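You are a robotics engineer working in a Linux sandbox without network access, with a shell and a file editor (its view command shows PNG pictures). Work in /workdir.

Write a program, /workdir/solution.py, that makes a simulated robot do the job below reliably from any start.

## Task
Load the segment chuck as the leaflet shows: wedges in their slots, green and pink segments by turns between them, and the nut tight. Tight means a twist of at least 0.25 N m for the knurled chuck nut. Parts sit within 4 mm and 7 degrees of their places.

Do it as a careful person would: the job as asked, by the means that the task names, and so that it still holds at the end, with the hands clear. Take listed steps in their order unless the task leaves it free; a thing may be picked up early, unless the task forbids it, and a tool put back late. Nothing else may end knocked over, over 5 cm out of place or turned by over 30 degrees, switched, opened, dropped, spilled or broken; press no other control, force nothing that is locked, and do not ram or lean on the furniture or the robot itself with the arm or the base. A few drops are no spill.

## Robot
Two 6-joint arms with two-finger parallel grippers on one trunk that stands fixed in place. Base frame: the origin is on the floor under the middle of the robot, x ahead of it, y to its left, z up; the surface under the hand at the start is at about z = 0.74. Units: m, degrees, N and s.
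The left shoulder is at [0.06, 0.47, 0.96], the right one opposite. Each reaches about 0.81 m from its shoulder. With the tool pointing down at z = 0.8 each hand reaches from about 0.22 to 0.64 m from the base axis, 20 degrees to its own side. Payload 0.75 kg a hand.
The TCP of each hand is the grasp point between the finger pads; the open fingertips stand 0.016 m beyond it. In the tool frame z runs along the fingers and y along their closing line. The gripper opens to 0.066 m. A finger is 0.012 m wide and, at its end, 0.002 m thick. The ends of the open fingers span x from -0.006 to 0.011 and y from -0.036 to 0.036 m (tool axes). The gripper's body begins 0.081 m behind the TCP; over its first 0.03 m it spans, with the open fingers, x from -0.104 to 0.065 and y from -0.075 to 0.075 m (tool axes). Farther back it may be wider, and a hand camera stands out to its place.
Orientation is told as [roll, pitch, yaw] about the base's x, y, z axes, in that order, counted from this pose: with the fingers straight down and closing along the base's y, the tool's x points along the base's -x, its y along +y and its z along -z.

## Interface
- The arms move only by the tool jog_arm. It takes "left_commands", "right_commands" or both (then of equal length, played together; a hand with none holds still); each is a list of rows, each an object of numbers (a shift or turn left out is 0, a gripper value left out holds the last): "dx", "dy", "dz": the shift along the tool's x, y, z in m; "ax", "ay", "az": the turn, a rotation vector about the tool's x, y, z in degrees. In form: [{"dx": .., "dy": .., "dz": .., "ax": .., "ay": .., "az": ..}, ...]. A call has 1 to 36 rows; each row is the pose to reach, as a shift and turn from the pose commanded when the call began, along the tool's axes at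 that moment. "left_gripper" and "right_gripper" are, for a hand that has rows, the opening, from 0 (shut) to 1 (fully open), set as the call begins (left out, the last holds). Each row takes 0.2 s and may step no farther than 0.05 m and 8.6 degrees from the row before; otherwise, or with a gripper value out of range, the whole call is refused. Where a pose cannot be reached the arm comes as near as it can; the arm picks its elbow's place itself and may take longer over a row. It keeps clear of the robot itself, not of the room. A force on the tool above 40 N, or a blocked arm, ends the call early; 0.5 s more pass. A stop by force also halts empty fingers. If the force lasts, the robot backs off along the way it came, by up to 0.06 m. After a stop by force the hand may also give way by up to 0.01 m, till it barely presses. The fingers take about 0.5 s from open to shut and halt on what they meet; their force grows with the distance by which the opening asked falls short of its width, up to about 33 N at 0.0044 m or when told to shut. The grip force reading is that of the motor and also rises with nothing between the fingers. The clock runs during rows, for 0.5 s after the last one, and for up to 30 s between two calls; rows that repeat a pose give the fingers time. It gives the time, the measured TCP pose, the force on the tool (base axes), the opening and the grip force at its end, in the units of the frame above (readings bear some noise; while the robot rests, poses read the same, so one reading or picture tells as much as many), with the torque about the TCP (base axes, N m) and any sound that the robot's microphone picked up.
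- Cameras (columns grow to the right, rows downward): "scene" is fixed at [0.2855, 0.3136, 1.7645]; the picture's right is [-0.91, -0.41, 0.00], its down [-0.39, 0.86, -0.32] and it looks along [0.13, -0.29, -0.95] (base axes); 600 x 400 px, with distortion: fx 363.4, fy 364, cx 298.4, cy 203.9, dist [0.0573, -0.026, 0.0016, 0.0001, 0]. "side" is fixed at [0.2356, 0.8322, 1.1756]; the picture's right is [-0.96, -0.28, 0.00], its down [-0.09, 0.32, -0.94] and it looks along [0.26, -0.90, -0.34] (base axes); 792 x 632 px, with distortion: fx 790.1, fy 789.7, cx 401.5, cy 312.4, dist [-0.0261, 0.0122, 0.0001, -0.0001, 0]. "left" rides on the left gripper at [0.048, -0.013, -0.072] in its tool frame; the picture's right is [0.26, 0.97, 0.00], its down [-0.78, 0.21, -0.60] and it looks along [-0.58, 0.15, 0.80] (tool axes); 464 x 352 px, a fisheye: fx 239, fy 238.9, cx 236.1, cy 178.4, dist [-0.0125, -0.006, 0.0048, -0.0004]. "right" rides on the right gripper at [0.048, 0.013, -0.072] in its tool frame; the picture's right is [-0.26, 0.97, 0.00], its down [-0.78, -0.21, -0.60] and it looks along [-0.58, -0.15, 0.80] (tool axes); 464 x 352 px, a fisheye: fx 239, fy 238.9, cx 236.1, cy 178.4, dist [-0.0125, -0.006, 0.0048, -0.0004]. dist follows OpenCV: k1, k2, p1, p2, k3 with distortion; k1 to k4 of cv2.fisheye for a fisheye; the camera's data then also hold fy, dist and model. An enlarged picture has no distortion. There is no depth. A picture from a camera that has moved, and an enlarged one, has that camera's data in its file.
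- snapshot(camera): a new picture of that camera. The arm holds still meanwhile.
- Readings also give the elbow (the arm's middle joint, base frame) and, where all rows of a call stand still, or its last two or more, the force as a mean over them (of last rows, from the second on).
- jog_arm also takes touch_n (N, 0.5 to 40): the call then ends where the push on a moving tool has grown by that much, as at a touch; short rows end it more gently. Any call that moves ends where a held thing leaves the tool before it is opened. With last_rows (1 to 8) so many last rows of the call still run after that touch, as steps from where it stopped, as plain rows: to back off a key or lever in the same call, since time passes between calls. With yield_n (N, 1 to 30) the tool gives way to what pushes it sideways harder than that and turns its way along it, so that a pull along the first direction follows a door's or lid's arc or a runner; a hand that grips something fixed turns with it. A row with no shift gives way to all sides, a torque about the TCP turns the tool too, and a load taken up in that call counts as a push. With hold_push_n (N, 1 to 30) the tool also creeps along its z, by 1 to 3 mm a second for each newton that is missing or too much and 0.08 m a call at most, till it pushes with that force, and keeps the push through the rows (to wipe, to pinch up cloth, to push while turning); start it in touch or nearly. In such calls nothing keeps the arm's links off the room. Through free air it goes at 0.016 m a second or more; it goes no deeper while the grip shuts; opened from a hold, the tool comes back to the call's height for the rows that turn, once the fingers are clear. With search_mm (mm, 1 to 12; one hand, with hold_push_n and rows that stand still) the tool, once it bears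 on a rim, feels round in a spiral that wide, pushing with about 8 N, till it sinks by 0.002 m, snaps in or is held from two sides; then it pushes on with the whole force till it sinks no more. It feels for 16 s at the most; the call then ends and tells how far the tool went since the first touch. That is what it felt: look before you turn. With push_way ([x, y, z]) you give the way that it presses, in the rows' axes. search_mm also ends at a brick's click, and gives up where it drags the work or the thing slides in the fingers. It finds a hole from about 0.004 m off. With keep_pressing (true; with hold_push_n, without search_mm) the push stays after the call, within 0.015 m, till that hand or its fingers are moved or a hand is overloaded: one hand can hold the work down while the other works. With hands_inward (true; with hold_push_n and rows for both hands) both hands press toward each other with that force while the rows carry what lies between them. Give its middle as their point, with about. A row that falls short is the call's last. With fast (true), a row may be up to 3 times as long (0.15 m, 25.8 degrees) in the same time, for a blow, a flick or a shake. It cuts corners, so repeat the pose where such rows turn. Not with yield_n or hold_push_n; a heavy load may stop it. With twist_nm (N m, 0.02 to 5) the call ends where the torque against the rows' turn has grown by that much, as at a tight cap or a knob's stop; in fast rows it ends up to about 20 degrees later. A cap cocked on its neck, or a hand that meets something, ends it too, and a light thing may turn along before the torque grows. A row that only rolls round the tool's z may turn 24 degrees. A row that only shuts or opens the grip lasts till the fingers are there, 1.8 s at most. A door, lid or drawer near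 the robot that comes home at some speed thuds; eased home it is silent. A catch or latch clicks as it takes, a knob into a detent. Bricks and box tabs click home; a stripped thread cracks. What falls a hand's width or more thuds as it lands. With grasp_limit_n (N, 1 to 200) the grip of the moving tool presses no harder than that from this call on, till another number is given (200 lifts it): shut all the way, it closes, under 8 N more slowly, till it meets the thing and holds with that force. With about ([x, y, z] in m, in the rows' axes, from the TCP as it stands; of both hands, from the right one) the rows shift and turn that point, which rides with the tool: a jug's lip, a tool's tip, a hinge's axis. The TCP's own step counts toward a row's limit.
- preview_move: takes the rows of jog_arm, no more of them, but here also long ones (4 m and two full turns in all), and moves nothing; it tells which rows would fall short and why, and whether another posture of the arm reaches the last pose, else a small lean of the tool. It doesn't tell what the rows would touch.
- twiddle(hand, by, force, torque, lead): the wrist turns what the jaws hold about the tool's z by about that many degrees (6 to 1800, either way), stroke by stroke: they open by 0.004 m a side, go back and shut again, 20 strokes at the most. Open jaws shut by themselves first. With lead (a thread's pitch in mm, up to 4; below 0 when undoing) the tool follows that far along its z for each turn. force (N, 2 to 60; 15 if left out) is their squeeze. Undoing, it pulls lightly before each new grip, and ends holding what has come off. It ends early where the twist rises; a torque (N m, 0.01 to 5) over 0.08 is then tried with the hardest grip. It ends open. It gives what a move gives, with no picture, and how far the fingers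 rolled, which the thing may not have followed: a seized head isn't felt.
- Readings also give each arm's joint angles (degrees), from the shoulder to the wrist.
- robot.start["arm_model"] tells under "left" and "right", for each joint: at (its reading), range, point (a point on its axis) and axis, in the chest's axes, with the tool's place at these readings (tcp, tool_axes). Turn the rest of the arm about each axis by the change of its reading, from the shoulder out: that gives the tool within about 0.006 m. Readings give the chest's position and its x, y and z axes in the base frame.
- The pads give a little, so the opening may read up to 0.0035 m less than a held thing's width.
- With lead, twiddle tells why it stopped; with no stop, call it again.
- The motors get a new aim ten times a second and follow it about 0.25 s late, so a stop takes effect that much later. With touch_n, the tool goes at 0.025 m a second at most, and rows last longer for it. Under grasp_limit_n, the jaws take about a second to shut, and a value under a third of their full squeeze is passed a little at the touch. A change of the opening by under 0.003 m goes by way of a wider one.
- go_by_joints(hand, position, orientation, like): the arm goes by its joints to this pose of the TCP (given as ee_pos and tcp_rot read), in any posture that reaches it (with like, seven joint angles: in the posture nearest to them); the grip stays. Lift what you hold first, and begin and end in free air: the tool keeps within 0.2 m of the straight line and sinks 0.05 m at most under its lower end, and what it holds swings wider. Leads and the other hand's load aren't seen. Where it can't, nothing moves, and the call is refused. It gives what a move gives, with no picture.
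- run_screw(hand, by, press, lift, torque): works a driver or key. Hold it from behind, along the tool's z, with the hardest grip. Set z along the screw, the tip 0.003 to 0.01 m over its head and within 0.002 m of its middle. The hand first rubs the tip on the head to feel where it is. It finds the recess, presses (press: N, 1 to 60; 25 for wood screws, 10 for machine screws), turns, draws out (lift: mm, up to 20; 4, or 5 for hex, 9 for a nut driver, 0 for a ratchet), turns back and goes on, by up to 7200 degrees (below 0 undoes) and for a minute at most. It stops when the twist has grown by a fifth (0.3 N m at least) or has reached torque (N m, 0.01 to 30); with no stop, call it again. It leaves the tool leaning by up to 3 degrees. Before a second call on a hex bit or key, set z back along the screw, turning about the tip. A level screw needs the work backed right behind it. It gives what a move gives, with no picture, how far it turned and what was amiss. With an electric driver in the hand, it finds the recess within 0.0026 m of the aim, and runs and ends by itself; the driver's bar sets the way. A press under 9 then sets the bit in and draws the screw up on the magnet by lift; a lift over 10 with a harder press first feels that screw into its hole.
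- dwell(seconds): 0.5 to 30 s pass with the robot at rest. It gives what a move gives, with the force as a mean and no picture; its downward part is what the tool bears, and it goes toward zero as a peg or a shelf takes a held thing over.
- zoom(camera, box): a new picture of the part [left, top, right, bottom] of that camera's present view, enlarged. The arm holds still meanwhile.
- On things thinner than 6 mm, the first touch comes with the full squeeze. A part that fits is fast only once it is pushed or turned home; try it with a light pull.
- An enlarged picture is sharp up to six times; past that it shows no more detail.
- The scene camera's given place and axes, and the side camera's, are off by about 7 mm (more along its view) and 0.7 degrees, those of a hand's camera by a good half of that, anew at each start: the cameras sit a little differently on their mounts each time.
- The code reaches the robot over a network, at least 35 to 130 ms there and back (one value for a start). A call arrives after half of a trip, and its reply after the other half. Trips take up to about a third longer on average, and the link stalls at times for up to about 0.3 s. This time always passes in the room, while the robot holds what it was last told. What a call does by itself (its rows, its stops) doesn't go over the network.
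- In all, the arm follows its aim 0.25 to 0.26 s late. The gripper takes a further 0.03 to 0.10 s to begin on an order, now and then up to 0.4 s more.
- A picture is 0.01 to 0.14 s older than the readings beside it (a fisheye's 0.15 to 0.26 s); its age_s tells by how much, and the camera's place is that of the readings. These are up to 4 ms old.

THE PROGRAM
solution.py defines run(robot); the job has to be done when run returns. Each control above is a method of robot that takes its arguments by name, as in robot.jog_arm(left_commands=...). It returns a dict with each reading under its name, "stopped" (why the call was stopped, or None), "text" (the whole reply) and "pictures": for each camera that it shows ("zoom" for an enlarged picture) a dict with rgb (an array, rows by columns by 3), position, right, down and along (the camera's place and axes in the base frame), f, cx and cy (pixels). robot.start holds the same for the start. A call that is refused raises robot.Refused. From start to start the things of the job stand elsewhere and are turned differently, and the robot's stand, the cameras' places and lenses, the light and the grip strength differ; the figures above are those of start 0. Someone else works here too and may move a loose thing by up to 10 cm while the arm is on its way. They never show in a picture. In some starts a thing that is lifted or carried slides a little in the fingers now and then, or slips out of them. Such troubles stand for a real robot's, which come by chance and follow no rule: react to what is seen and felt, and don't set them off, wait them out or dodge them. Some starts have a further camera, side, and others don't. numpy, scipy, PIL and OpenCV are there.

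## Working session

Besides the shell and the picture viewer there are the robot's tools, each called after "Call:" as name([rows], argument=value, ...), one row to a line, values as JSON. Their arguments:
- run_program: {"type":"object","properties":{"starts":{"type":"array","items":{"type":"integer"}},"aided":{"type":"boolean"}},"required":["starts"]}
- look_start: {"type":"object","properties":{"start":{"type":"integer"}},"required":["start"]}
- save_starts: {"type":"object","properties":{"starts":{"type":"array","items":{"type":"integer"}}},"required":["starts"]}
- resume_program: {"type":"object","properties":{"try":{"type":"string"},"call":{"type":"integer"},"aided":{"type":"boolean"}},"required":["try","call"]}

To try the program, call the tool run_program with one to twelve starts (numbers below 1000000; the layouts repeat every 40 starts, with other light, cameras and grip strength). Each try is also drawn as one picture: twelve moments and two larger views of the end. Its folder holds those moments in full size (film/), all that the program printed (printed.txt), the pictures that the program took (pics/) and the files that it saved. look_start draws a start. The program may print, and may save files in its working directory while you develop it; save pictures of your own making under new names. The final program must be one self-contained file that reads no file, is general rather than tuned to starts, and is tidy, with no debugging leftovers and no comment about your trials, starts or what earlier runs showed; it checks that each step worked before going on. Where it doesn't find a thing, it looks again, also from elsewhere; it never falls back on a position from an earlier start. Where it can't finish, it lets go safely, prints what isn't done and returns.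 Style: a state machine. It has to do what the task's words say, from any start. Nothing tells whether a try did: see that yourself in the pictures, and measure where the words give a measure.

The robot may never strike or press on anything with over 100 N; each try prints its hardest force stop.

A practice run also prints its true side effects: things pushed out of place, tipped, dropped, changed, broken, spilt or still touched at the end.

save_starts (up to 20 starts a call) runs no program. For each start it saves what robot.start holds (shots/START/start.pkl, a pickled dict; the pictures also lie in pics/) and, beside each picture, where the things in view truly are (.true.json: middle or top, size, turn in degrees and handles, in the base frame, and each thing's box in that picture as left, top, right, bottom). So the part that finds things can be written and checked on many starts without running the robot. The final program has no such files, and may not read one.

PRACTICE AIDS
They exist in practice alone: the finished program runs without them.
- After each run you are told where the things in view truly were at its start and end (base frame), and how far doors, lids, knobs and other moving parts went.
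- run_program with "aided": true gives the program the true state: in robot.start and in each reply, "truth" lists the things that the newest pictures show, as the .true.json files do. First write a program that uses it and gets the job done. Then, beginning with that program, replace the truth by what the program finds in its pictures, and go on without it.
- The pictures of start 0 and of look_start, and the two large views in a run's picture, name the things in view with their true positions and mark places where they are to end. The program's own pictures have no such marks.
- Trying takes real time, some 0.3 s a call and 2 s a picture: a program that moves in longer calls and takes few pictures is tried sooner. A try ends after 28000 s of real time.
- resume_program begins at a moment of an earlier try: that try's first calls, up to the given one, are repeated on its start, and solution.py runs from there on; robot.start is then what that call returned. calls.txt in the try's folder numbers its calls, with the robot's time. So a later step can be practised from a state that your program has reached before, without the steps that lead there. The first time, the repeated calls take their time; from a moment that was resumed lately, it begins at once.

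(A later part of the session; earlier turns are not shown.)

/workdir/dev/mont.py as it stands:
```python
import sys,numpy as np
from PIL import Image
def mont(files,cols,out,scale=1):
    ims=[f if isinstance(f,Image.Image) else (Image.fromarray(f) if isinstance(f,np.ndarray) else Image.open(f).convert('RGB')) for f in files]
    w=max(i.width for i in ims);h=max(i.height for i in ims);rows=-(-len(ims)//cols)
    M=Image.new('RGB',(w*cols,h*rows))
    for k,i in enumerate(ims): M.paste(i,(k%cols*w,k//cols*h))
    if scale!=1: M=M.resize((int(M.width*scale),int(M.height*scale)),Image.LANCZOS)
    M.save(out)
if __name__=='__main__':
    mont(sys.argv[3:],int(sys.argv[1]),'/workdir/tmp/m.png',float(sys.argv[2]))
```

View /workdir/tmp/m.png

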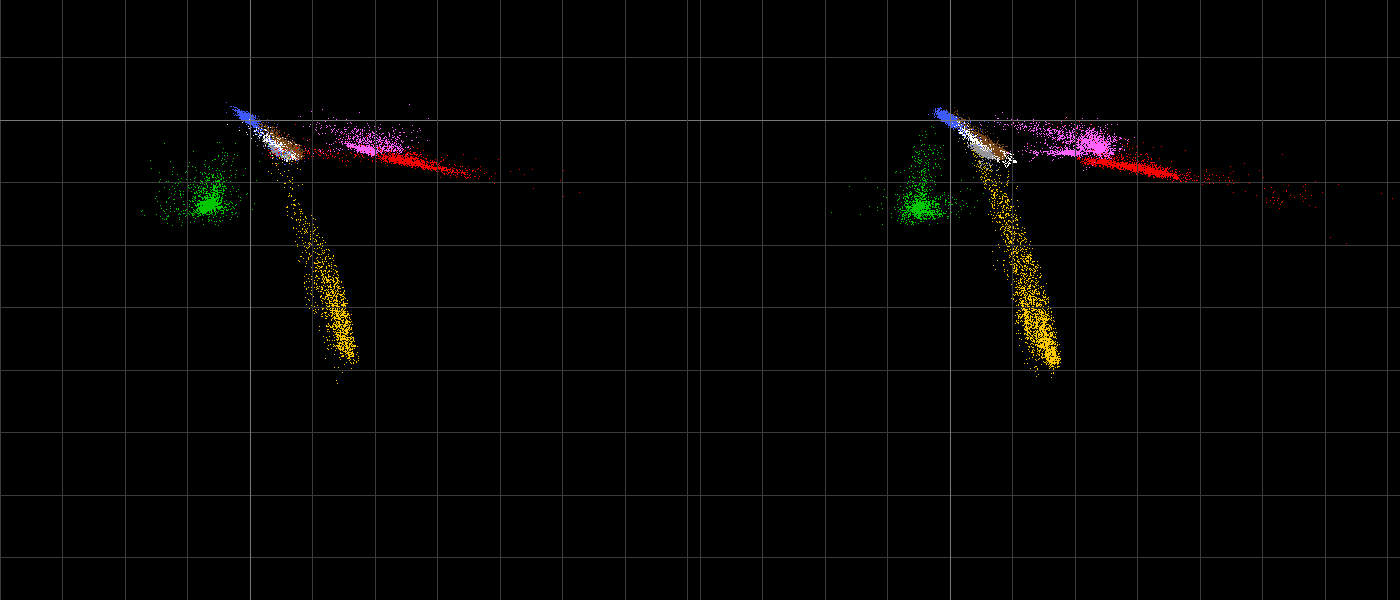

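```bash
cd /workdir && ls -la . src dev tmp && wc -l src/* dev/*.py
```

```text
.:
total 56
drwxr-xr-x  9 agent agent 4096 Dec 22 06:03 .
drwxr-xr-x 22 root  root  4096 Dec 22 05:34 ..
drwxr-xr-x  2 agent agent 4096 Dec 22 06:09 dev
drwxr-xr-x  2 agent agent 4096 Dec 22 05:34 pics
drwxr-xr-x 10 agent agent 4096 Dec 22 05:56 runs
drwxr-xr-x 42 agent agent 4096 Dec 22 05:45 shots
-rw-r--r--  1 agent agent 4363 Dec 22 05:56 solution.py
drwxr-xr-x  2 agent agent 4096 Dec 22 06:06 src
drwxr-xr-x  3 agent agent 4096 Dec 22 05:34 start0
-rw-r--r--  1 agent agent 1153 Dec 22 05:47 survey.py
-rw-r--r--  1 agent agent  820 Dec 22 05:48 survey2.py
drwxr-xr-x  2 agent agent 4096 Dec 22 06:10 tmp

dev:
total 64
drwxr-xr-x 2 agent agent 4096 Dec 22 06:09 .
drwxr-xr-x 9 agent agent 4096 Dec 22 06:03 ..
-rw-r--r-- 1 agent agent 2106 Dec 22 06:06 armdata.py
-rw-r--r-- 1 agent agent 2376 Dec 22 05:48 base0.py
-rw-r--r-- 1 agent agent 1156 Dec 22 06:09 cams.py
-rw-r--r-- 1 agent agent 1517 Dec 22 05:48 e1.py
-rw-r--r-- 1 agent agent  868 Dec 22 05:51 e2.py
-rw-r--r-- 1 agent agent 1987 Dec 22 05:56 e3.py
-rw-r--r-- 1 agent agent 2817 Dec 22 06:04 finger.py
-rw-r--r-- 1 agent agent 5417 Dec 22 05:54 geo.py
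-rw-r--r-- 1 agent agent 1251 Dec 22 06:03 ld.py
-rw-r--r-- 1 agent agent  615 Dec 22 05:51 mont.py
-rw-r--r-- 1 agent agent 2259 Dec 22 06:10 t.py
-rw-r--r-- 1 agent agent 4389 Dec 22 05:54 v0.py

src:
total 40
drwxr-xr-x 2 agent agent  4096 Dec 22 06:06 .
drwxr-xr-x 9 agent agent  4096 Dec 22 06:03 ..
-rw-r--r-- 1 agent agent  1577 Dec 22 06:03 a_geom.py
-rw-r--r-- 1 agent agent  9596 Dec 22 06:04 b_shapes.py
-rw-r--r-- 1 agent agent 10529 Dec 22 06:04 c_view.py
-rw-r--r-- 1 agent agent  2921 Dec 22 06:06 d_kin.py

tmp:
total 2000
drwxr-xr-x 2 agent agent    4096 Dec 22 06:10 .
drwxr-xr-x 9 agent agent    4096 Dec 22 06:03 ..
-rw-r--r-- 1 agent agent  557736 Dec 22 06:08 arm.pkl
-rw-r--r-- 1 agent agent   55595 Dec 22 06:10 cams.pkl
-rw-r--r-- 1 agent agent   22156 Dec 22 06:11 m.png
-rw-r--r-- 1 agent agent 1393779 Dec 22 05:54 m1.png
   82 src/a_geom.py
  207 src/b_shapes.py
  205 src/c_view.py
   56 src/d_kin.py
   28 dev/armdata.py
   41 dev/base0.py
   15 dev/cams.py
   39 dev/e1.py
   22 dev/e2.py
   35 dev/e3.py
   49 dev/finger.py
   89 dev/geo.py
   17 dev/ld.py
   11 dev/mont.py
   31 dev/t.py
   81 dev/v0.py
 1008 total
```

```bash
cd /workdir && cat src/a_geom.py src/b_shapes.py
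```

```text
import itertools
from collections import namedtuple

import cv2
import numpy as np
from scipy.spatial.transform import Rotation

MM = 1e-3
DEG = np.pi / 180
UP = np.array([0.0, 0.0, 1.0])
TABLE_Z = 0.74


# ---------------------------------------------------------------- poses

def rot(vector):
    return cv2.Rodrigues(np.asarray(vector, float))[0]


def rot_vector(R):
    return Rotation.from_matrix(R).as_rotvec()


def pose(p=(0, 0, 0), R=None):
    T = np.eye(4)
    T[:3, 3] = p
    if R is not None:
        T[:3, :3] = R
    return T


def flat_pose(x, y, yaw=0.0, z=TABLE_Z):
    return pose((x, y, z), rot(UP * yaw))


def inverse(T):
    return pose(-T[:3, :3].T @ T[:3, 3], T[:3, :3].T)


def apply(T, points):
    return np.asarray(points) @ T[:3, :3].T + T[:3, 3]


def shifted(T, shift):
    return pose(T[:3, 3] + shift, T[:3, :3])


def nudged(T, step):
    """T after a shift and a turn (six numbers) along its own axes."""
    return T @ pose(step[:3], rot(step[3:]))


def difference(A, B):
    """The step along A's axes that leads from A to B."""
    D = inverse(A) @ B
    return np.r_[D[:3, 3], rot_vector(D[:3, :3])]


def blend(A, B, share):
    return nudged(A, difference(A, B) * share)


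def yaw_of(T):
    return np.arctan2(T[1, 0], T[0, 0])


def norm(v):
    return np.linalg.norm(v, axis=-1)


def unit(v):
    return v / np.maximum(norm(v), 1e-12)[..., None]


def wrap(angle, period=2 * np.pi):
    return (angle + period / 2) % period - period / 2


def heading(angle):
    return np.stack([np.cos(angle), np.sin(angle), 0 * angle], -1)


# ---------------------------------------------------------------- shapes

class Shape:
    """A thing's visible edges and the convex solids that it is made of, in its own frame."""

    def __init__(self, spacing):
        self.spacing = spacing
        self.edges = np.zeros((0, 14))   # point, direction, two face normals, chamfer, rounded
        self.cylinders = []              # radius, bottom, top
        self.solids = []                 # face normals, face offsets, corners
        self.basin = None                # inner radius, height of a rim round a hollow

    def add_edge(self, a, b, face_a, face_b, chamfer=0.0, rounded=False):
        count = max(1, round(norm(b - a) / self.spacing))
        points = a + np.outer((np.arange(count) + 0.5) / count, b - a)
        rest = np.r_[unit(b - a), face_a, face_b, chamfer, rounded]
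        self.edges = np.r_[self.edges, np.c_[points, np.tile(rest, (count, 1))]]

    def add_circle(self, radius, z, flat, side, chamfer=0.0):
        """flat is +1 for a top edge, 0 for a foot; side is +1 for an outer wall, -1 for a bore."""
        count = max(20, round(2 * np.pi * radius / self.spacing))
        angles = np.arange(count) * 2 * np.pi / count
        out = heading(angles)
        face = np.tile(UP * flat, (count, 1)) if flat else out * side
        self.edges = np.r_[self.edges, np.c_[out * radius + UP * z, heading(angles + np.pi / 2), face,
                                             out * side, np.full(count, chamfer), np.zeros(count)]]

    def add_solid(self, low, high):
        """The solid between two level polygons that run anticlockwise; gives its side normals."""
        sides = unit(np.cross(np.roll(low, -1, 0) - low, high - low))
        normals = np.r_[sides, [UP, -UP]]
        offsets = np.r_[(sides * low).sum(1), high[0, 2], -low[0, 2]]
        self.solids.append((normals, offsets, np.r_[low, high]))
        return sides

    def add_prism(self, outline, bottom, top, chamfer=0.0, sides=None, floor=False):
        low, high = (np.c_[outline, np.full(len(outline), z)] for z in (bottom, top))
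        normals = self.add_solid(low, high)
        for i in range(len(low)) if sides is None else sides:
            j = (i + 1) % len(low)
            self.add_edge(high[i], high[j], UP, normals[i], chamfer)
            self.add_edge(low[i], low[j], normals[i] if floor else -UP, normals[i], 0 if floor else chamfer)
            if not floor:
                rounded = normals[i - 1] @ normals[i] > 0.9
                self.add_edge(low[i], high[i], normals[i - 1], normals[i], 0 if rounded else chamfer, rounded)

    def add_cylinder(self, radius, bottom, top, chamfer, solid=True):
        self.add_circle(radius, top, 1, 1, chamfer)
        self.add_circle(radius, bottom, 0, 1)
        self.cylinders.append((radius, bottom, top - chamfer))
        if solid:
            ring = heading(np.arange(20) * np.pi / 10) * radius
            self.add_solid(ring + UP * bottom, ring + UP * top)

    @property
    def corners(self):
        return np.concatenate([solid[2] for solid in self.solids])

    def facing_edges(self, eye):
        """Points, directions and, on the outline, outward normals of the edges that face the eye."""
        E = self.edges
        points, along, a, b, chamfer = E[:, :3], E[:, 3:6], E[:, 6:9], E[:, 9:12], E[:, 12:13]
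        sight = unit(eye - points)
        sees_a, sees_b = (a * sight).sum(1) > 0, (b * sight).sum(1) > 0
        outline = sees_a ^ sees_b
        keep = np.where(E[:, 13] > 0, outline, sees_a | sees_b)
        out = unit(np.cross(along, sight))
        out *= np.sign((out * (a + b)).sum(1))[:, None]
        share = np.where(outline, (out * (a - b)).sum(1) > 0, 0.5)[:, None]
        points = points - chamfer * (share * b + (1 - share) * a)
        found = [np.c_[points, along, out * (outline | ((a * b).sum(1) > 0.999))[:, None]][keep]]
        for radius, bottom, top in self.cylinders:
            if norm(eye[:2]) > radius:
                for sign in (-1, 1):
                    side = heading(np.arctan2(eye[1], eye[0]) + sign * np.arccos(radius / norm(eye[:2])))
                    zs = np.arange(bottom + self.spacing / 2, top, self.spacing)
                    found.append(np.c_[side * radius + np.outer(zs, UP), np.tile(np.r_[UP, side], (len(zs), 1))])
        found = np.concatenate(found)
        return found[:, :3], found[:, 3:6], found[:, 6:]

    def hides(self, points, eye, margin):
        """Which points the shape, grown by the margin, hides from the eye."""
        sight = unit(eye - points)
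        reach = norm(eye - points)
        start = points + sight * 1.5 * MM
        hidden = np.zeros(len(points), bool)
        for normals, offsets, _ in self.solids:
            slope = sight @ normals.T
            t = (offsets + margin - start @ normals.T) / np.where(abs(slope) < 1e-9, 1e-9, slope)
            hidden |= np.where(slope < 0, t, 0).max(1) < np.minimum(np.where(slope >= 0, t, 9).min(1), reach)
        if self.basin:
            inner, top = self.basin
            rise = np.maximum(sight[:, 2], 1e-6)
            at_top = norm((start + sight * ((top - start[:, 2]) / rise)[:, None])[:, :2])
            inside = norm(points[:, :2]) < inner + MM
            beyond = norm(points[:, :2]) > CHUCK_RADIUS + MM
            hidden |= (points[:, 2] < top - 3 * MM) & np.where(inside, at_top > inner + MM,
                                                               beyond & (at_top < CHUCK_RADIUS))
        return hidden

    def distance(self, points):
        """A lower bound of each point's distance from the shape; below zero inside it."""
        gaps = [(points @ normals.T - offsets).max(1) for normals, offsets, _ in self.solids]
        if self.basin:
            inner, top = self.basin
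            radius = norm(points[:, :2])
            gaps.append(np.max([inner - radius, radius - CHUCK_RADIUS, points[:, 2] - top], 0))
            gaps.append(np.maximum(radius - CHUCK_RADIUS, points[:, 2] - FLOOR))
        return np.min(gaps, 0)


FINGERTIP = 0.016
CHUCK_RADIUS = 0.100
FLOOR, STAR_TOP, RIM_TOP, STUD_TOP = 0.0163, 0.0283, 0.038, 0.094
HEIGHT = {"chuck": STUD_TOP, "wedge": 0.030, "green": 0.085, "pink": 0.085,
          "plate": 0.026, "collar": 0.009, "nut": 0.019}


def chuck_shape():
    shape = Shape(3.5 * MM)
    shape.add_cylinder(CHUCK_RADIUS, MM, RIM_TOP, 2 * MM, solid=False)
    shape.add_circle(0.092, RIM_TOP, 1, -1, 1.6 * MM)
    shape.add_circle(0.092, FLOOR, 0, -1)
    shape.basin = (0.092, RIM_TOP)
    hub = []
    for k in range(6):
        this, following = (rot(UP * n * np.pi / 3)[:2, :2] for n in (k, k + 1))
        land = [this @ (0.0377, 0.0077), this @ (0.0668, 0.0115),
                following @ (0.0668, -0.0115), following @ (0.0377, -0.0077)]
        shape.add_prism(land, FLOOR, STAR_TOP, sides=range(3), floor=True)
        hub += [this @ (0.0377, -0.0077), land[0]]
    shape.add_prism(hub, FLOOR, STAR_TOP, sides=range(0, 12, 2), floor=True)
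    shape.add_cylinder(0.0059, STAR_TOP, STUD_TOP, MM)
    return shape


def wedge_shape():
    shape = Shape(2.5 * MM)
    shape.add_prism([(-0.0255, -0.0065), (0.0255, -0.0133), (0.0255, 0.0133), (-0.0255, 0.0065)],
                    0, HEIGHT["wedge"], 0.4 * MM)
    return shape


def segment_shape():
    shape = Shape(3 * MM)
    angles = np.linspace(-1, 1, 9) * np.arcsin(0.032 / 0.088)
    arc = heading(angles)[:, :2] * 0.088 + (0.0131 - 0.088, 0)
    shape.add_prism([(-0.0131, -0.0237), *arc, (-0.0131, 0.0237)], 0, HEIGHT["green"], 0.5 * MM)
    return shape


def ring_shape(steps, bore, spacing):
    shape = Shape(spacing)
    for radius, bottom, top in steps:
        shape.add_cylinder(radius, bottom, top, 0.8 * MM)
    shape.add_circle(bore, steps[-1][2], 1, -1, 0.8 * MM)
    return shape


def finger_outline(side, rise):
    """A finger's section so far behind its tip; side is the sign of its y, and y = 0 is the pad."""
    near, far = 0.0079 + 0.211 * rise, -0.0022 - 0.33 * rise
    low, high = sorted((side * (0.0003 + 0.09 * rise), side * (0.0019 + 0.407 * rise)))
    return np.array([(x, y, FINGERTIP - rise) for x, y in ((far, low), (near, low), (near, high), (far, high))])


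def finger_shape(side):
    shape = Shape(1.5 * MM)
    tip, middle = finger_outline(side, 0.0), finger_outline(side, 0.04)
    normals = shape.add_solid(finger_outline(side, 0.055), tip)
    for i in range(4):
        shape.add_edge(tip[i], tip[(i + 1) % 4], UP, normals[i], rounded=True)
        shape.add_edge(tip[i], middle[i], normals[i - 1], normals[i], rounded=True)
    root = finger_outline(side, 0.06) + np.outer((-1, 1, 1, -1), (0.007, 0, 0)) + UP * 0.014
    shape.add_solid(root - UP * 0.05, root)
    return shape


SHAPES = {
    "chuck": chuck_shape(), "wedge": wedge_shape(), "green": segment_shape(), "pink": segment_shape(),
    "plate": ring_shape([(0.056, 0.0004, 0.008), (0.019, 0.008, 0.026)], 0.0063, 3 * MM),
    "collar": ring_shape([(0.015, 0.0004, 0.009)], 0.0064, 1.5 * MM),
    "nut": ring_shape([(0.0212, 0.006, 0.019)], 0.0061, 2 * MM),
}
FINGERS = {side: finger_shape(side) for side in (-1, 1)}


class Body:
    """A shape at a pose."""

    def __init__(self, kind, T, shape=None):
        self.kind = kind
        self.T = T
        self.shape = shape or SHAPES[kind]

    @property
    def middle(self):
        return apply(self.T, UP * HEIGHT[self.kind] / 2)

    def at(self, T):
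        return Body(self.kind, T, self.shape)


def finger_bodies(tool, gap):
    return [Body("finger", tool @ pose((0, side * gap / 2, 0)), FINGERS[side]) for side in (-1, 1)]
```

```bash
cd /workdir && cat src/c_view.py src/d_kin.py dev/ld.py dev/base0.py
```

```text
# ---------------------------------------------------------------- pictures and pose fitting

class View:
    """One picture with its lens and the camera's pose as it was told."""

    def __init__(self, picture):
        self.rgb = np.ascontiguousarray(picture["rgb"])
        self.focus = np.array([picture["f"], picture.get("fy", picture["f"])])
        self.centre = np.array([picture["cx"], picture["cy"]])
        self.model = picture.get("model")
        self.k = picture.get("dist")
        self.size = np.array(self.rgb.shape[1::-1])
        u, _, vt = np.linalg.svd(np.array([picture["right"], picture["down"], picture["along"]]).T)
        self.told = pose(picture["position"], u @ vt)
        self.tones = cv2.GaussianBlur(np.sqrt(self.rgb.astype(np.float32) + 8), (0, 0), 0.6)

    def project(self, X):
        k = self.k
        if self.model == "fisheye":
            radius = norm(X[..., :2]) + 1e-12
            angle = np.arctan2(radius, X[..., 2])
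            a2 = np.minimum(angle * angle, 2.5)
            x = X[..., :2] * (angle * (1 + a2 * (k[0] + a2 * (k[1] + a2 * (k[2] + a2 * k[3])))) / radius)[..., None]
        else:
            x = X[..., :2] / np.maximum(X[..., 2:], 1e-3)
            if self.model:
                a, b = x[..., 0], x[..., 1]
                r2 = np.minimum(a * a + b * b, 1.5)
                x = x * (1 + r2 * (k[0] + r2 * (k[1] + r2 * k[4])))[..., None] + np.stack(
                    [2 * k[2] * a * b + k[3] * (r2 + 2 * a * a), k[2] * (r2 + 2 * b * b) + 2 * k[3] * a * b], -1)
        return x * self.focus + self.centre

    def rays(self, pixels):
        """Unit directions, in the camera's frame, of what these pixels show."""
        x = (pixels - self.centre) / self.focus
        for _ in range(6):
            if self.model == "fisheye":
                angle = norm(x)[..., None] + 1e-9
                rays = np.concatenate([x * np.sin(angle) / angle, np.cos(angle)], -1)
            else:
                rays = unit(np.concatenate([x, np.ones_like(x[..., :1])], -1))
            x = x + (pixels - self.project(rays)) / self.focus
        return rays

    def on_plane(self, camera, pixels, z):
        rays = self.rays(pixels) @ camera[:3, :3].T
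        return camera[:3, 3] + rays * ((z - camera[2, 3]) / np.minimum(rays[..., 2:], -1e-3))

    def shows(self, pixels, border=3):
        inside = ((pixels > border) & (pixels < self.size - 1 - border)).all(-1)
        if self.model == "fisheye":
            inside &= norm((pixels - self.centre) / self.focus) < 0.98
        return inside

    def edge_candidates(self, pixels, normals, reach):
        """Offsets along each normal, and strengths, of the strongest edges near each pixel."""
        offsets = np.arange(-reach - 1, reach + 1.1, 0.5)
        line = pixels[:, None] + offsets[None, :, None] * normals[:, None]
        aside = (normals[:, ::-1] * (-1, 1))[:, None]
        profile = sum(sample(self.tones, line + aside * n, cv2.INTER_CUBIC) for n in (-1.2, 0, 1.2)) / 3
        slope = norm(profile[:, 2:] - profile[:, :-2])
        before, here, after = slope[:, :-2], slope[:, 1:-1], slope[:, 2:]
        strength = np.where((here > before) & (here >= after), here, 0)
        place = offsets[2:-2] + 0.25 * (before - after) / np.minimum(before - 2 * here + after, -1e-6)
        best = np.argsort(-strength, 1)[:, :4]
        strength = np.take_along_axis(strength, best, 1)
        return np.where(strength > 0, np.take_along_axis(place, best, 1), 0), strength


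def sample(image, pixels, method=cv2.INTER_LINEAR):
    """Values of an image at a grid (rows, columns, 2) of pixels."""
    return cv2.remap(image, pixels.astype(np.float32), None, method, borderMode=cv2.BORDER_REPLICATE)


def unhidden(points, eye, bodies, own=None):
    """Which of these points (base frame) no body hides from the eye."""
    free = np.ones(len(points), bool)
    for other in bodies:
        back = inverse(other.T)
        margin = -0.3 * MM if other is own else 1.2 * MM if other.kind == "finger" else 0.2 * MM
        free[free] = ~other.shape.hides(apply(back, points[free]), apply(back, eye), margin)
    return free


def visible_edges(view, camera, body, bodies):
    points, along, out = body.shape.facing_edges(apply(inverse(body.T), camera[:3, 3]))
    keep = view.shows(view.project(apply(inverse(camera) @ body.T, points)))
    others = [b for b in bodies if b is not body and not (b.kind == body.kind == "finger")]
    keep[keep] = unhidden(apply(body.T, points[keep]), camera[:3, 3], [body] + others, body)
    return points[keep], along[keep], out[keep]


def image_normals(view, X, along):
    pixels = view.project(X)
    return pixels, unit(view.project(X + along * 1e-4) - pixels)[:, ::-1] * (1, -1)


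Fit = namedtuple("Fit", "camera bodies support counts covariance")
STEP_DOWN = (7, 5, 3.5, 2.5, 2.5)
EDGE_FLOOR, EDGE_FULL = 0.12, 0.8


def fit_edges(view, camera, camera_spread, bodies, spreads, blockers=(), reaches=STEP_DOWN, anchors=None):
    """Moves the camera and the bodies until their edges lie on the picture's.

    A spread is a matrix whose columns are the steps (see nudged) that count as one standard deviation
    from the anchor; the anchors are the camera's pose and the bodies' poses, the given ones by default.
    """
    anchors = anchors or [camera] + [b.T for b in bodies]
    spreads = [camera_spread] + list(spreads)
    poses = [camera] + [b.T for b in bodies]
    ends = np.cumsum([0] + [s.shape[1] for s in spreads])
    blocks = [slice(a, b) for a, b in zip(ends, ends[1:])]
    x = np.concatenate([np.linalg.pinv(s) @ difference(a, T) for s, a, T in zip(spreads, anchors, poses)])
    for turn, reach in enumerate(reaches):
        placed = [b.at(T) for b, T in zip(bodies, poses[1:])]
        if turn in (0, len(reaches) - 2):
            edges = [visible_edges(view, poses[0], b, placed + list(blockers)) for b in placed]
        matches = {}
        for i, (points, along, _) in enumerate(edges):
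            if len(points):
                T = inverse(poses[0]) @ poses[i + 1]
                pixels, normals = image_normals(view, apply(T, points), along @ T[:3, :3].T)
                matches[i] = (points, pixels, normals, *view.edge_candidates(pixels, normals, reach))
        support, counts = np.zeros(len(bodies)), np.zeros(len(bodies))
        for width in np.array([0.5, 0.4, 0.3]) * reach:
            H, g = np.eye(len(x)), -x.copy()
            for i, (points, pixels, normals, offsets, strength) in matches.items():
                T = inverse(poses[0]) @ poses[i + 1]
                X = apply(T, points)
                now = view.project(X)
                slope = np.stack([((view.project(X + e * 1e-5) - now) * normals).sum(1) for e in np.eye(3)], 1) / 1e-5
                miss = offsets - ((now - pixels) * normals).sum(1)[:, None]
                trust = np.clip((strength - EDGE_FLOOR) / (EDGE_FULL - EDGE_FLOOR), 0, 1)
                trust *= 0.5 + 0.5 * strength / (strength.max(1, keepdims=True) + 1e-9)
                weight = trust * np.exp(-0.5 * (miss / width) ** 2)
                support[i], counts[i] = np.sqrt(weight.max(1)).mean(), len(points)
                weight /= weight.sum(1, keepdims=True) + 0.15
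                weight /= 4 * (0.3 + (0.4 * width) ** 2 + (0.2 * MM * norm(slope)[:, None]) ** 2)
                local = slope @ T[:3, :3]
                J = np.zeros((len(points), len(x)))
                J[:, blocks[0]] = -np.c_[slope, np.cross(X, slope)] @ spreads[0]
                J[:, blocks[i + 1]] = np.c_[local, np.cross(points, local)] @ spreads[i + 1]
                H += J.T @ (J * weight.sum(1)[:, None])
                g += J.T @ (weight * miss).sum(1)
            step = np.linalg.solve(H, g)
            x += step
            poses = [nudged(T, s @ step[block]) for T, s, block in zip(poses, spreads, blocks)]
    covariance = camera_spread @ np.linalg.inv(H)[blocks[0], blocks[0]] @ camera_spread.T
    return Fit(poses[0], [b.at(T) for b, T in zip(bodies, poses[1:])], support, counts, covariance)


def spread(shift, turn, about=(0, 0, 0)):
    """A spread of so much shift and so much turn (a number or one for each axis) about a point."""
    S = np.diag(np.r_[np.broadcast_to(shift, 3), np.broadcast_to(turn, 3)].astype(float))
    S[:3, 3:] = np.cross(about, S[3:, 3:].T).T
    return S[:, abs(S).sum(0) > 0]


FIXED = np.zeros((6, 0))


def search_shift(view, camera, bodies, blockers, shifts, blur, count=1):
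    """The camera's poses, of those shifted by the given steps, at which the most edges agree."""
    points, along = [], []
    for body in bodies:
        p, t, _ = visible_edges(view, camera, body, list(bodies) + list(blockers))
        points.append(apply(inverse(camera) @ body.T, p))
        along.append(t @ (camera[:3, :3].T @ body.T[:3, :3]).T)
    points, along = np.concatenate(points), np.concatenate(along)
    if len(points) < 10:
        return [camera]
    stride = 1 + len(points) // 350
    points, along = points[::stride], along[::stride]
    normals = image_normals(view, points, along)[1]
    gx, gy = (cv2.Sobel(view.tones, -1, *d, scale=1 / 8) for d in ((1, 0), (0, 1)))
    field = np.dstack([(gx * gx - gy * gy).sum(2), (2 * gx * gy).sum(2)])
    field /= (norm(field) + 0.05)[..., None]
    field = cv2.GaussianBlur(field, (0, 0), blur)
    wanted = np.c_[normals[:, 0] ** 2 - normals[:, 1] ** 2, 2 * normals[:, 0] * normals[:, 1]]
    pixels = view.project(points[None] - (shifts @ camera[:3, :3])[:, None])
    scores = ((sample(field, pixels) * wanted).sum(2) * view.shows(pixels)).sum(1)
    found = []
    for _ in range(count):
        best = shifts[scores.argmax()]
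        found.append(shifted(camera, best))
        scores[norm(shifts - best) < 0.3 * norm(shifts).max()] = -np.inf
    return found


def grid(half_widths, steps):
    axes = [np.arange(-round(w / s), round(w / s) + 1) * s
            for w, s in zip(np.broadcast_to(half_widths, 3), np.broadcast_to(steps, 3))]
    return np.array(list(itertools.product(*axes)))


def find_mount(view, mount, gap):
    """The hand camera's true pose in the tool frame, from the outline of the fingers."""
    fingers = finger_bodies(np.eye(4), gap)
    starts = search_shift(view, mount, fingers, [], grid(7 * MM, MM), 1.5, 3)
    fits = [fit_edges(view, start, spread(3 * MM, 0.2 * DEG), fingers, [FIXED] * 2, reaches=(5, 4, 3, 2.5, 2.5),
                      anchors=[mount] + [f.T for f in fingers]) for start in starts]
    return max(fits, key=lambda fit: fit.support.sum())


# ---------------------------------------------------------------- kinematics

class Chain:
    """An arm's six joints. Angles are in radians, signed so that both arms share one formula."""

    def __init__(self, model, chest):
        self.signs = np.where([1, 0, 0, 1, 0, 1], np.sign(model["axis"][0][2]), 1)
        points = np.array(model["point"]) + chest
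        self.shoulder = points[1]
        upper = points[3] - points[1]
        self.upper = norm(upper)
        self.bend = np.arccos(upper[2] / self.upper) - model["at"][1] * DEG
        if abs(self.bend) > 15 * DEG:
            self.bend = -np.arccos(upper[2] / self.upper) - model["at"][1] * DEG
        self.fore = norm(points[5] - points[3])
        self.hand = norm(np.array(model["tcp"]) + chest - points[5])
        self.limits = np.sort(np.delete(model["range"], 2, 0) * self.signs[:, None], 1) * DEG

    def forward(self, q, with_axes=False):
        y = np.array([0.0, 1.0, 0.0])
        base = rot(UP * q[0])
        elbow = self.shoulder + base @ rot(y * (q[1] + self.bend)) @ UP * self.upper
        fore = base @ rot(y * (q[1] + q[2]))
        wrist = elbow + fore[:, 2] * self.fore
        rolled = fore @ rot(UP * q[3])
        R = rolled @ rot(y * q[4]) @ rot(UP * q[5])
        T = pose(wrist + R[:, 2] * self.hand, R)
        if not with_axes:
            return T
        axes = np.array([UP, base[:, 1], base[:, 1], fore[:, 2], rolled[:, 1], R[:, 2]])
        return T, axes, np.array([self.shoulder, self.shoulder, elbow, wrist, wrist, wrist])

    def jacobian(self, q):
        """The tool's step (see nudged) for each joint's turn."""
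        T, axes, points = self.forward(q, True)
        return np.r_[T[:3, :3].T @ np.cross(axes, T[:3, 3] - points).T, T[:3, :3].T @ axes.T]

    def solve(self, T):
        """Joint angles for tool poses (..., 4, 4), elbow up, and the stretch that is left at the elbow (m)."""
        arm = T[..., :3, 3] - self.hand * T[..., :3, 2] - self.shoulder
        q0 = np.arctan2(arm[..., 1], arm[..., 0])
        length = norm(arm)
        slack = self.upper + self.fore - length
        length = np.minimum(length, self.upper + self.fore - 1e-5)
        slope = np.arctan2(norm(arm[..., :2]), arm[..., 2])
        square = self.upper ** 2 - self.fore ** 2
        upper = slope - np.arccos(np.clip((length ** 2 + square) / (2 * length * self.upper), -1, 1))
        fore = slope + np.arccos(np.clip((length ** 2 - square) / (2 * length * self.fore), -1, 1))
        out = heading(q0)
        c, s = np.cos(fore)[..., None], np.sin(fore)[..., None]
        W = np.stack([c * out - s * UP, heading(q0 + np.pi / 2), s * out + c * UP], -2) @ T[..., :3, :3]
        q = np.stack([q0, upper - self.bend, fore - upper + self.bend, np.arctan2(W[..., 1, 2], W[..., 0, 2]),
                      np.arccos(np.clip(W[..., 2, 2], -1, 1)), np.arctan2(W[..., 2, 1], -W[..., 2, 0])], -1)
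        return q, slack


import glob,sys,pickle,json,os
sys.path.insert(0,'/workdir/dev')
from mont import mont
for _f in sorted(glob.glob('/workdir/src/[a-y]_*.py')): exec(compile(open(_f).read(),_f,'exec'))
np.set_printoptions(linewidth=200,suppress=True,precision=2)
KIND={'chuck body':'chuck','brass wedge':'wedge','coarse grinding segment':'green','fine grinding segment':'pink','clamp plate':'plate','thrust collar':'collar','knurled chuck nut':'nut'}
def truth(s): return [Body(KIND[t['name']],flat_pose(*t['centre'][:2],t['yaw']*DEG)) for t in json.load(open(f'/workdir/shots/{s%40}/pics/000_scene.true.json'))['things']]
def overlay(view,camera,bodies,others=(),k=2,gamma=.7):
    im=cv2.resize((255*(view.rgb/255.)**gamma).astype(np.uint8),None,fx=k,fy=k,interpolation=cv2.INTER_CUBIC)
    for b in bodies:
        P,_,_=visible_edges(view,camera,b,list(bodies)+list(others))
        if len(P):
            for p in view.project(apply(inverse(camera)@b.T,P)):
                cv2.circle(im,tuple(int(round(x)) for x in ((p+.5)*k-.5)),1,(255,0,255) if b.kind!='finger' else (0,255,255),-1)
    return im
def rpy2R(r): return Rotation.from_euler('xyz',r,degrees=True).as_matrix()@np.diag([-1.,1,-1])
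def toolof(r,a): return pose(r[a+'_ee_pos'],rpy2R(r[a+'_tcp_rot']))
import numpy as np, pickle, cv2, time
from scipy.spatial.transform import Rotation as Rot
R0=np.diag([-1.,1.,-1.])
def rpy2R(r): return Rot.from_euler('xyz',r,degrees=True).as_matrix()@R0
def R2rpy(R): return Rot.from_matrix(R@R0).as_euler('xyz',degrees=True)
def rv(v): return Rot.from_rotvec(v).as_matrix()
def logR(R): return Rot.from_matrix(R).as_rotvec()
LOG=[]
def save():
    pickle.dump(LOG,open('log.pkl','wb'))
class Arm:
    def __init__(s,robot,name):
        s.robot=robot;s.name=name;s.read(robot.start);s.cp=s.p.copy();s.cR=s.R.copy()
    def read(s,r):
        s.r=r;s.p=np.array(r[s.name+'_ee_pos']);s.R=rpy2R(r[s.name+'_tcp_rot']);s.q=np.array(r[s.name+'_joint angles'])
    def go(s,p,R=None,grip=None,step=.03,astep=6,hold=0,tag='',**kw):
        R=s.cR if R is None else R;p=np.array(p,float)
        while True:
            d=s.cR.T@(p-s.cp);w=np.degrees(logR(s.cR.T@R))
            n=max(1,int(np.ceil(max(np.linalg.norm(d)/step,np.linalg.norm(w)/astep))))
            m=min(n,36-hold)
            rows=[dict(zip(('dx','dy','dz','ax','ay','az'),map(float,np.r_[d,w]*(i+1)/n))) for i in range(m)]
            rows+=[rows[-1]]*hold
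            a={s.name+'_commands':rows}
            if grip is not None: a[s.name+'_gripper']=grip
            r=s.robot.jog_arm(**a,**kw)
            s.cp=s.cp+s.cR@d*m/n;s.cR=s.cR@rv(np.radians(w)*m/n)
            s.read(r)
            LOG.append(dict(kind='jog',arm=s.name,cp=s.cp.copy(),cR=s.cR.copy(),r=r,tag=tag))
            print(tag,s.name,'t',r['t'],'cmd',np.round(s.cp,4),'err mm',np.round((s.p-s.cp)*1e3,1),'deg',np.round(np.degrees(logR(s.R@s.cR.T)),1),'F',r[s.name+'_force'],'gap',r[s.name+'_finger_gap'],r[s.name+'_grip_force'],r['stopped'],list(r.get('pictures',{})))
            if m==n or r['stopped']: return r
def snap(robot,c,tag=''):
    r=robot.snapshot(camera=c);LOG.append(dict(kind='snap',cam=c,r=r,tag=tag));return r
def zoom(robot,c,box,tag=''):
    r=robot.zoom(camera=c,box=[int(b) for b in box]);LOG.append(dict(kind='zoom',cam=c,r=r,tag=tag));return r
def proj(pic,P):
    X=(np.atleast_2d(P)-pic['position'])@np.array([pic['right'],pic['down'],pic['along']]).T
    return np.c_[X[:,0]/X[:,2]*pic['f']+pic['cx'],X[:,1]/X[:,2]*pic['f']+pic['cy']]
def zoomat(robot,c,P,h,tag=''):
    u=proj(robot.start['pictures'][c],P)[0]
    return zoom(robot,c,[u[0]-h*1.25,u[1]-h,u[0]+h*1.25,u[1]+h],tag)
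```

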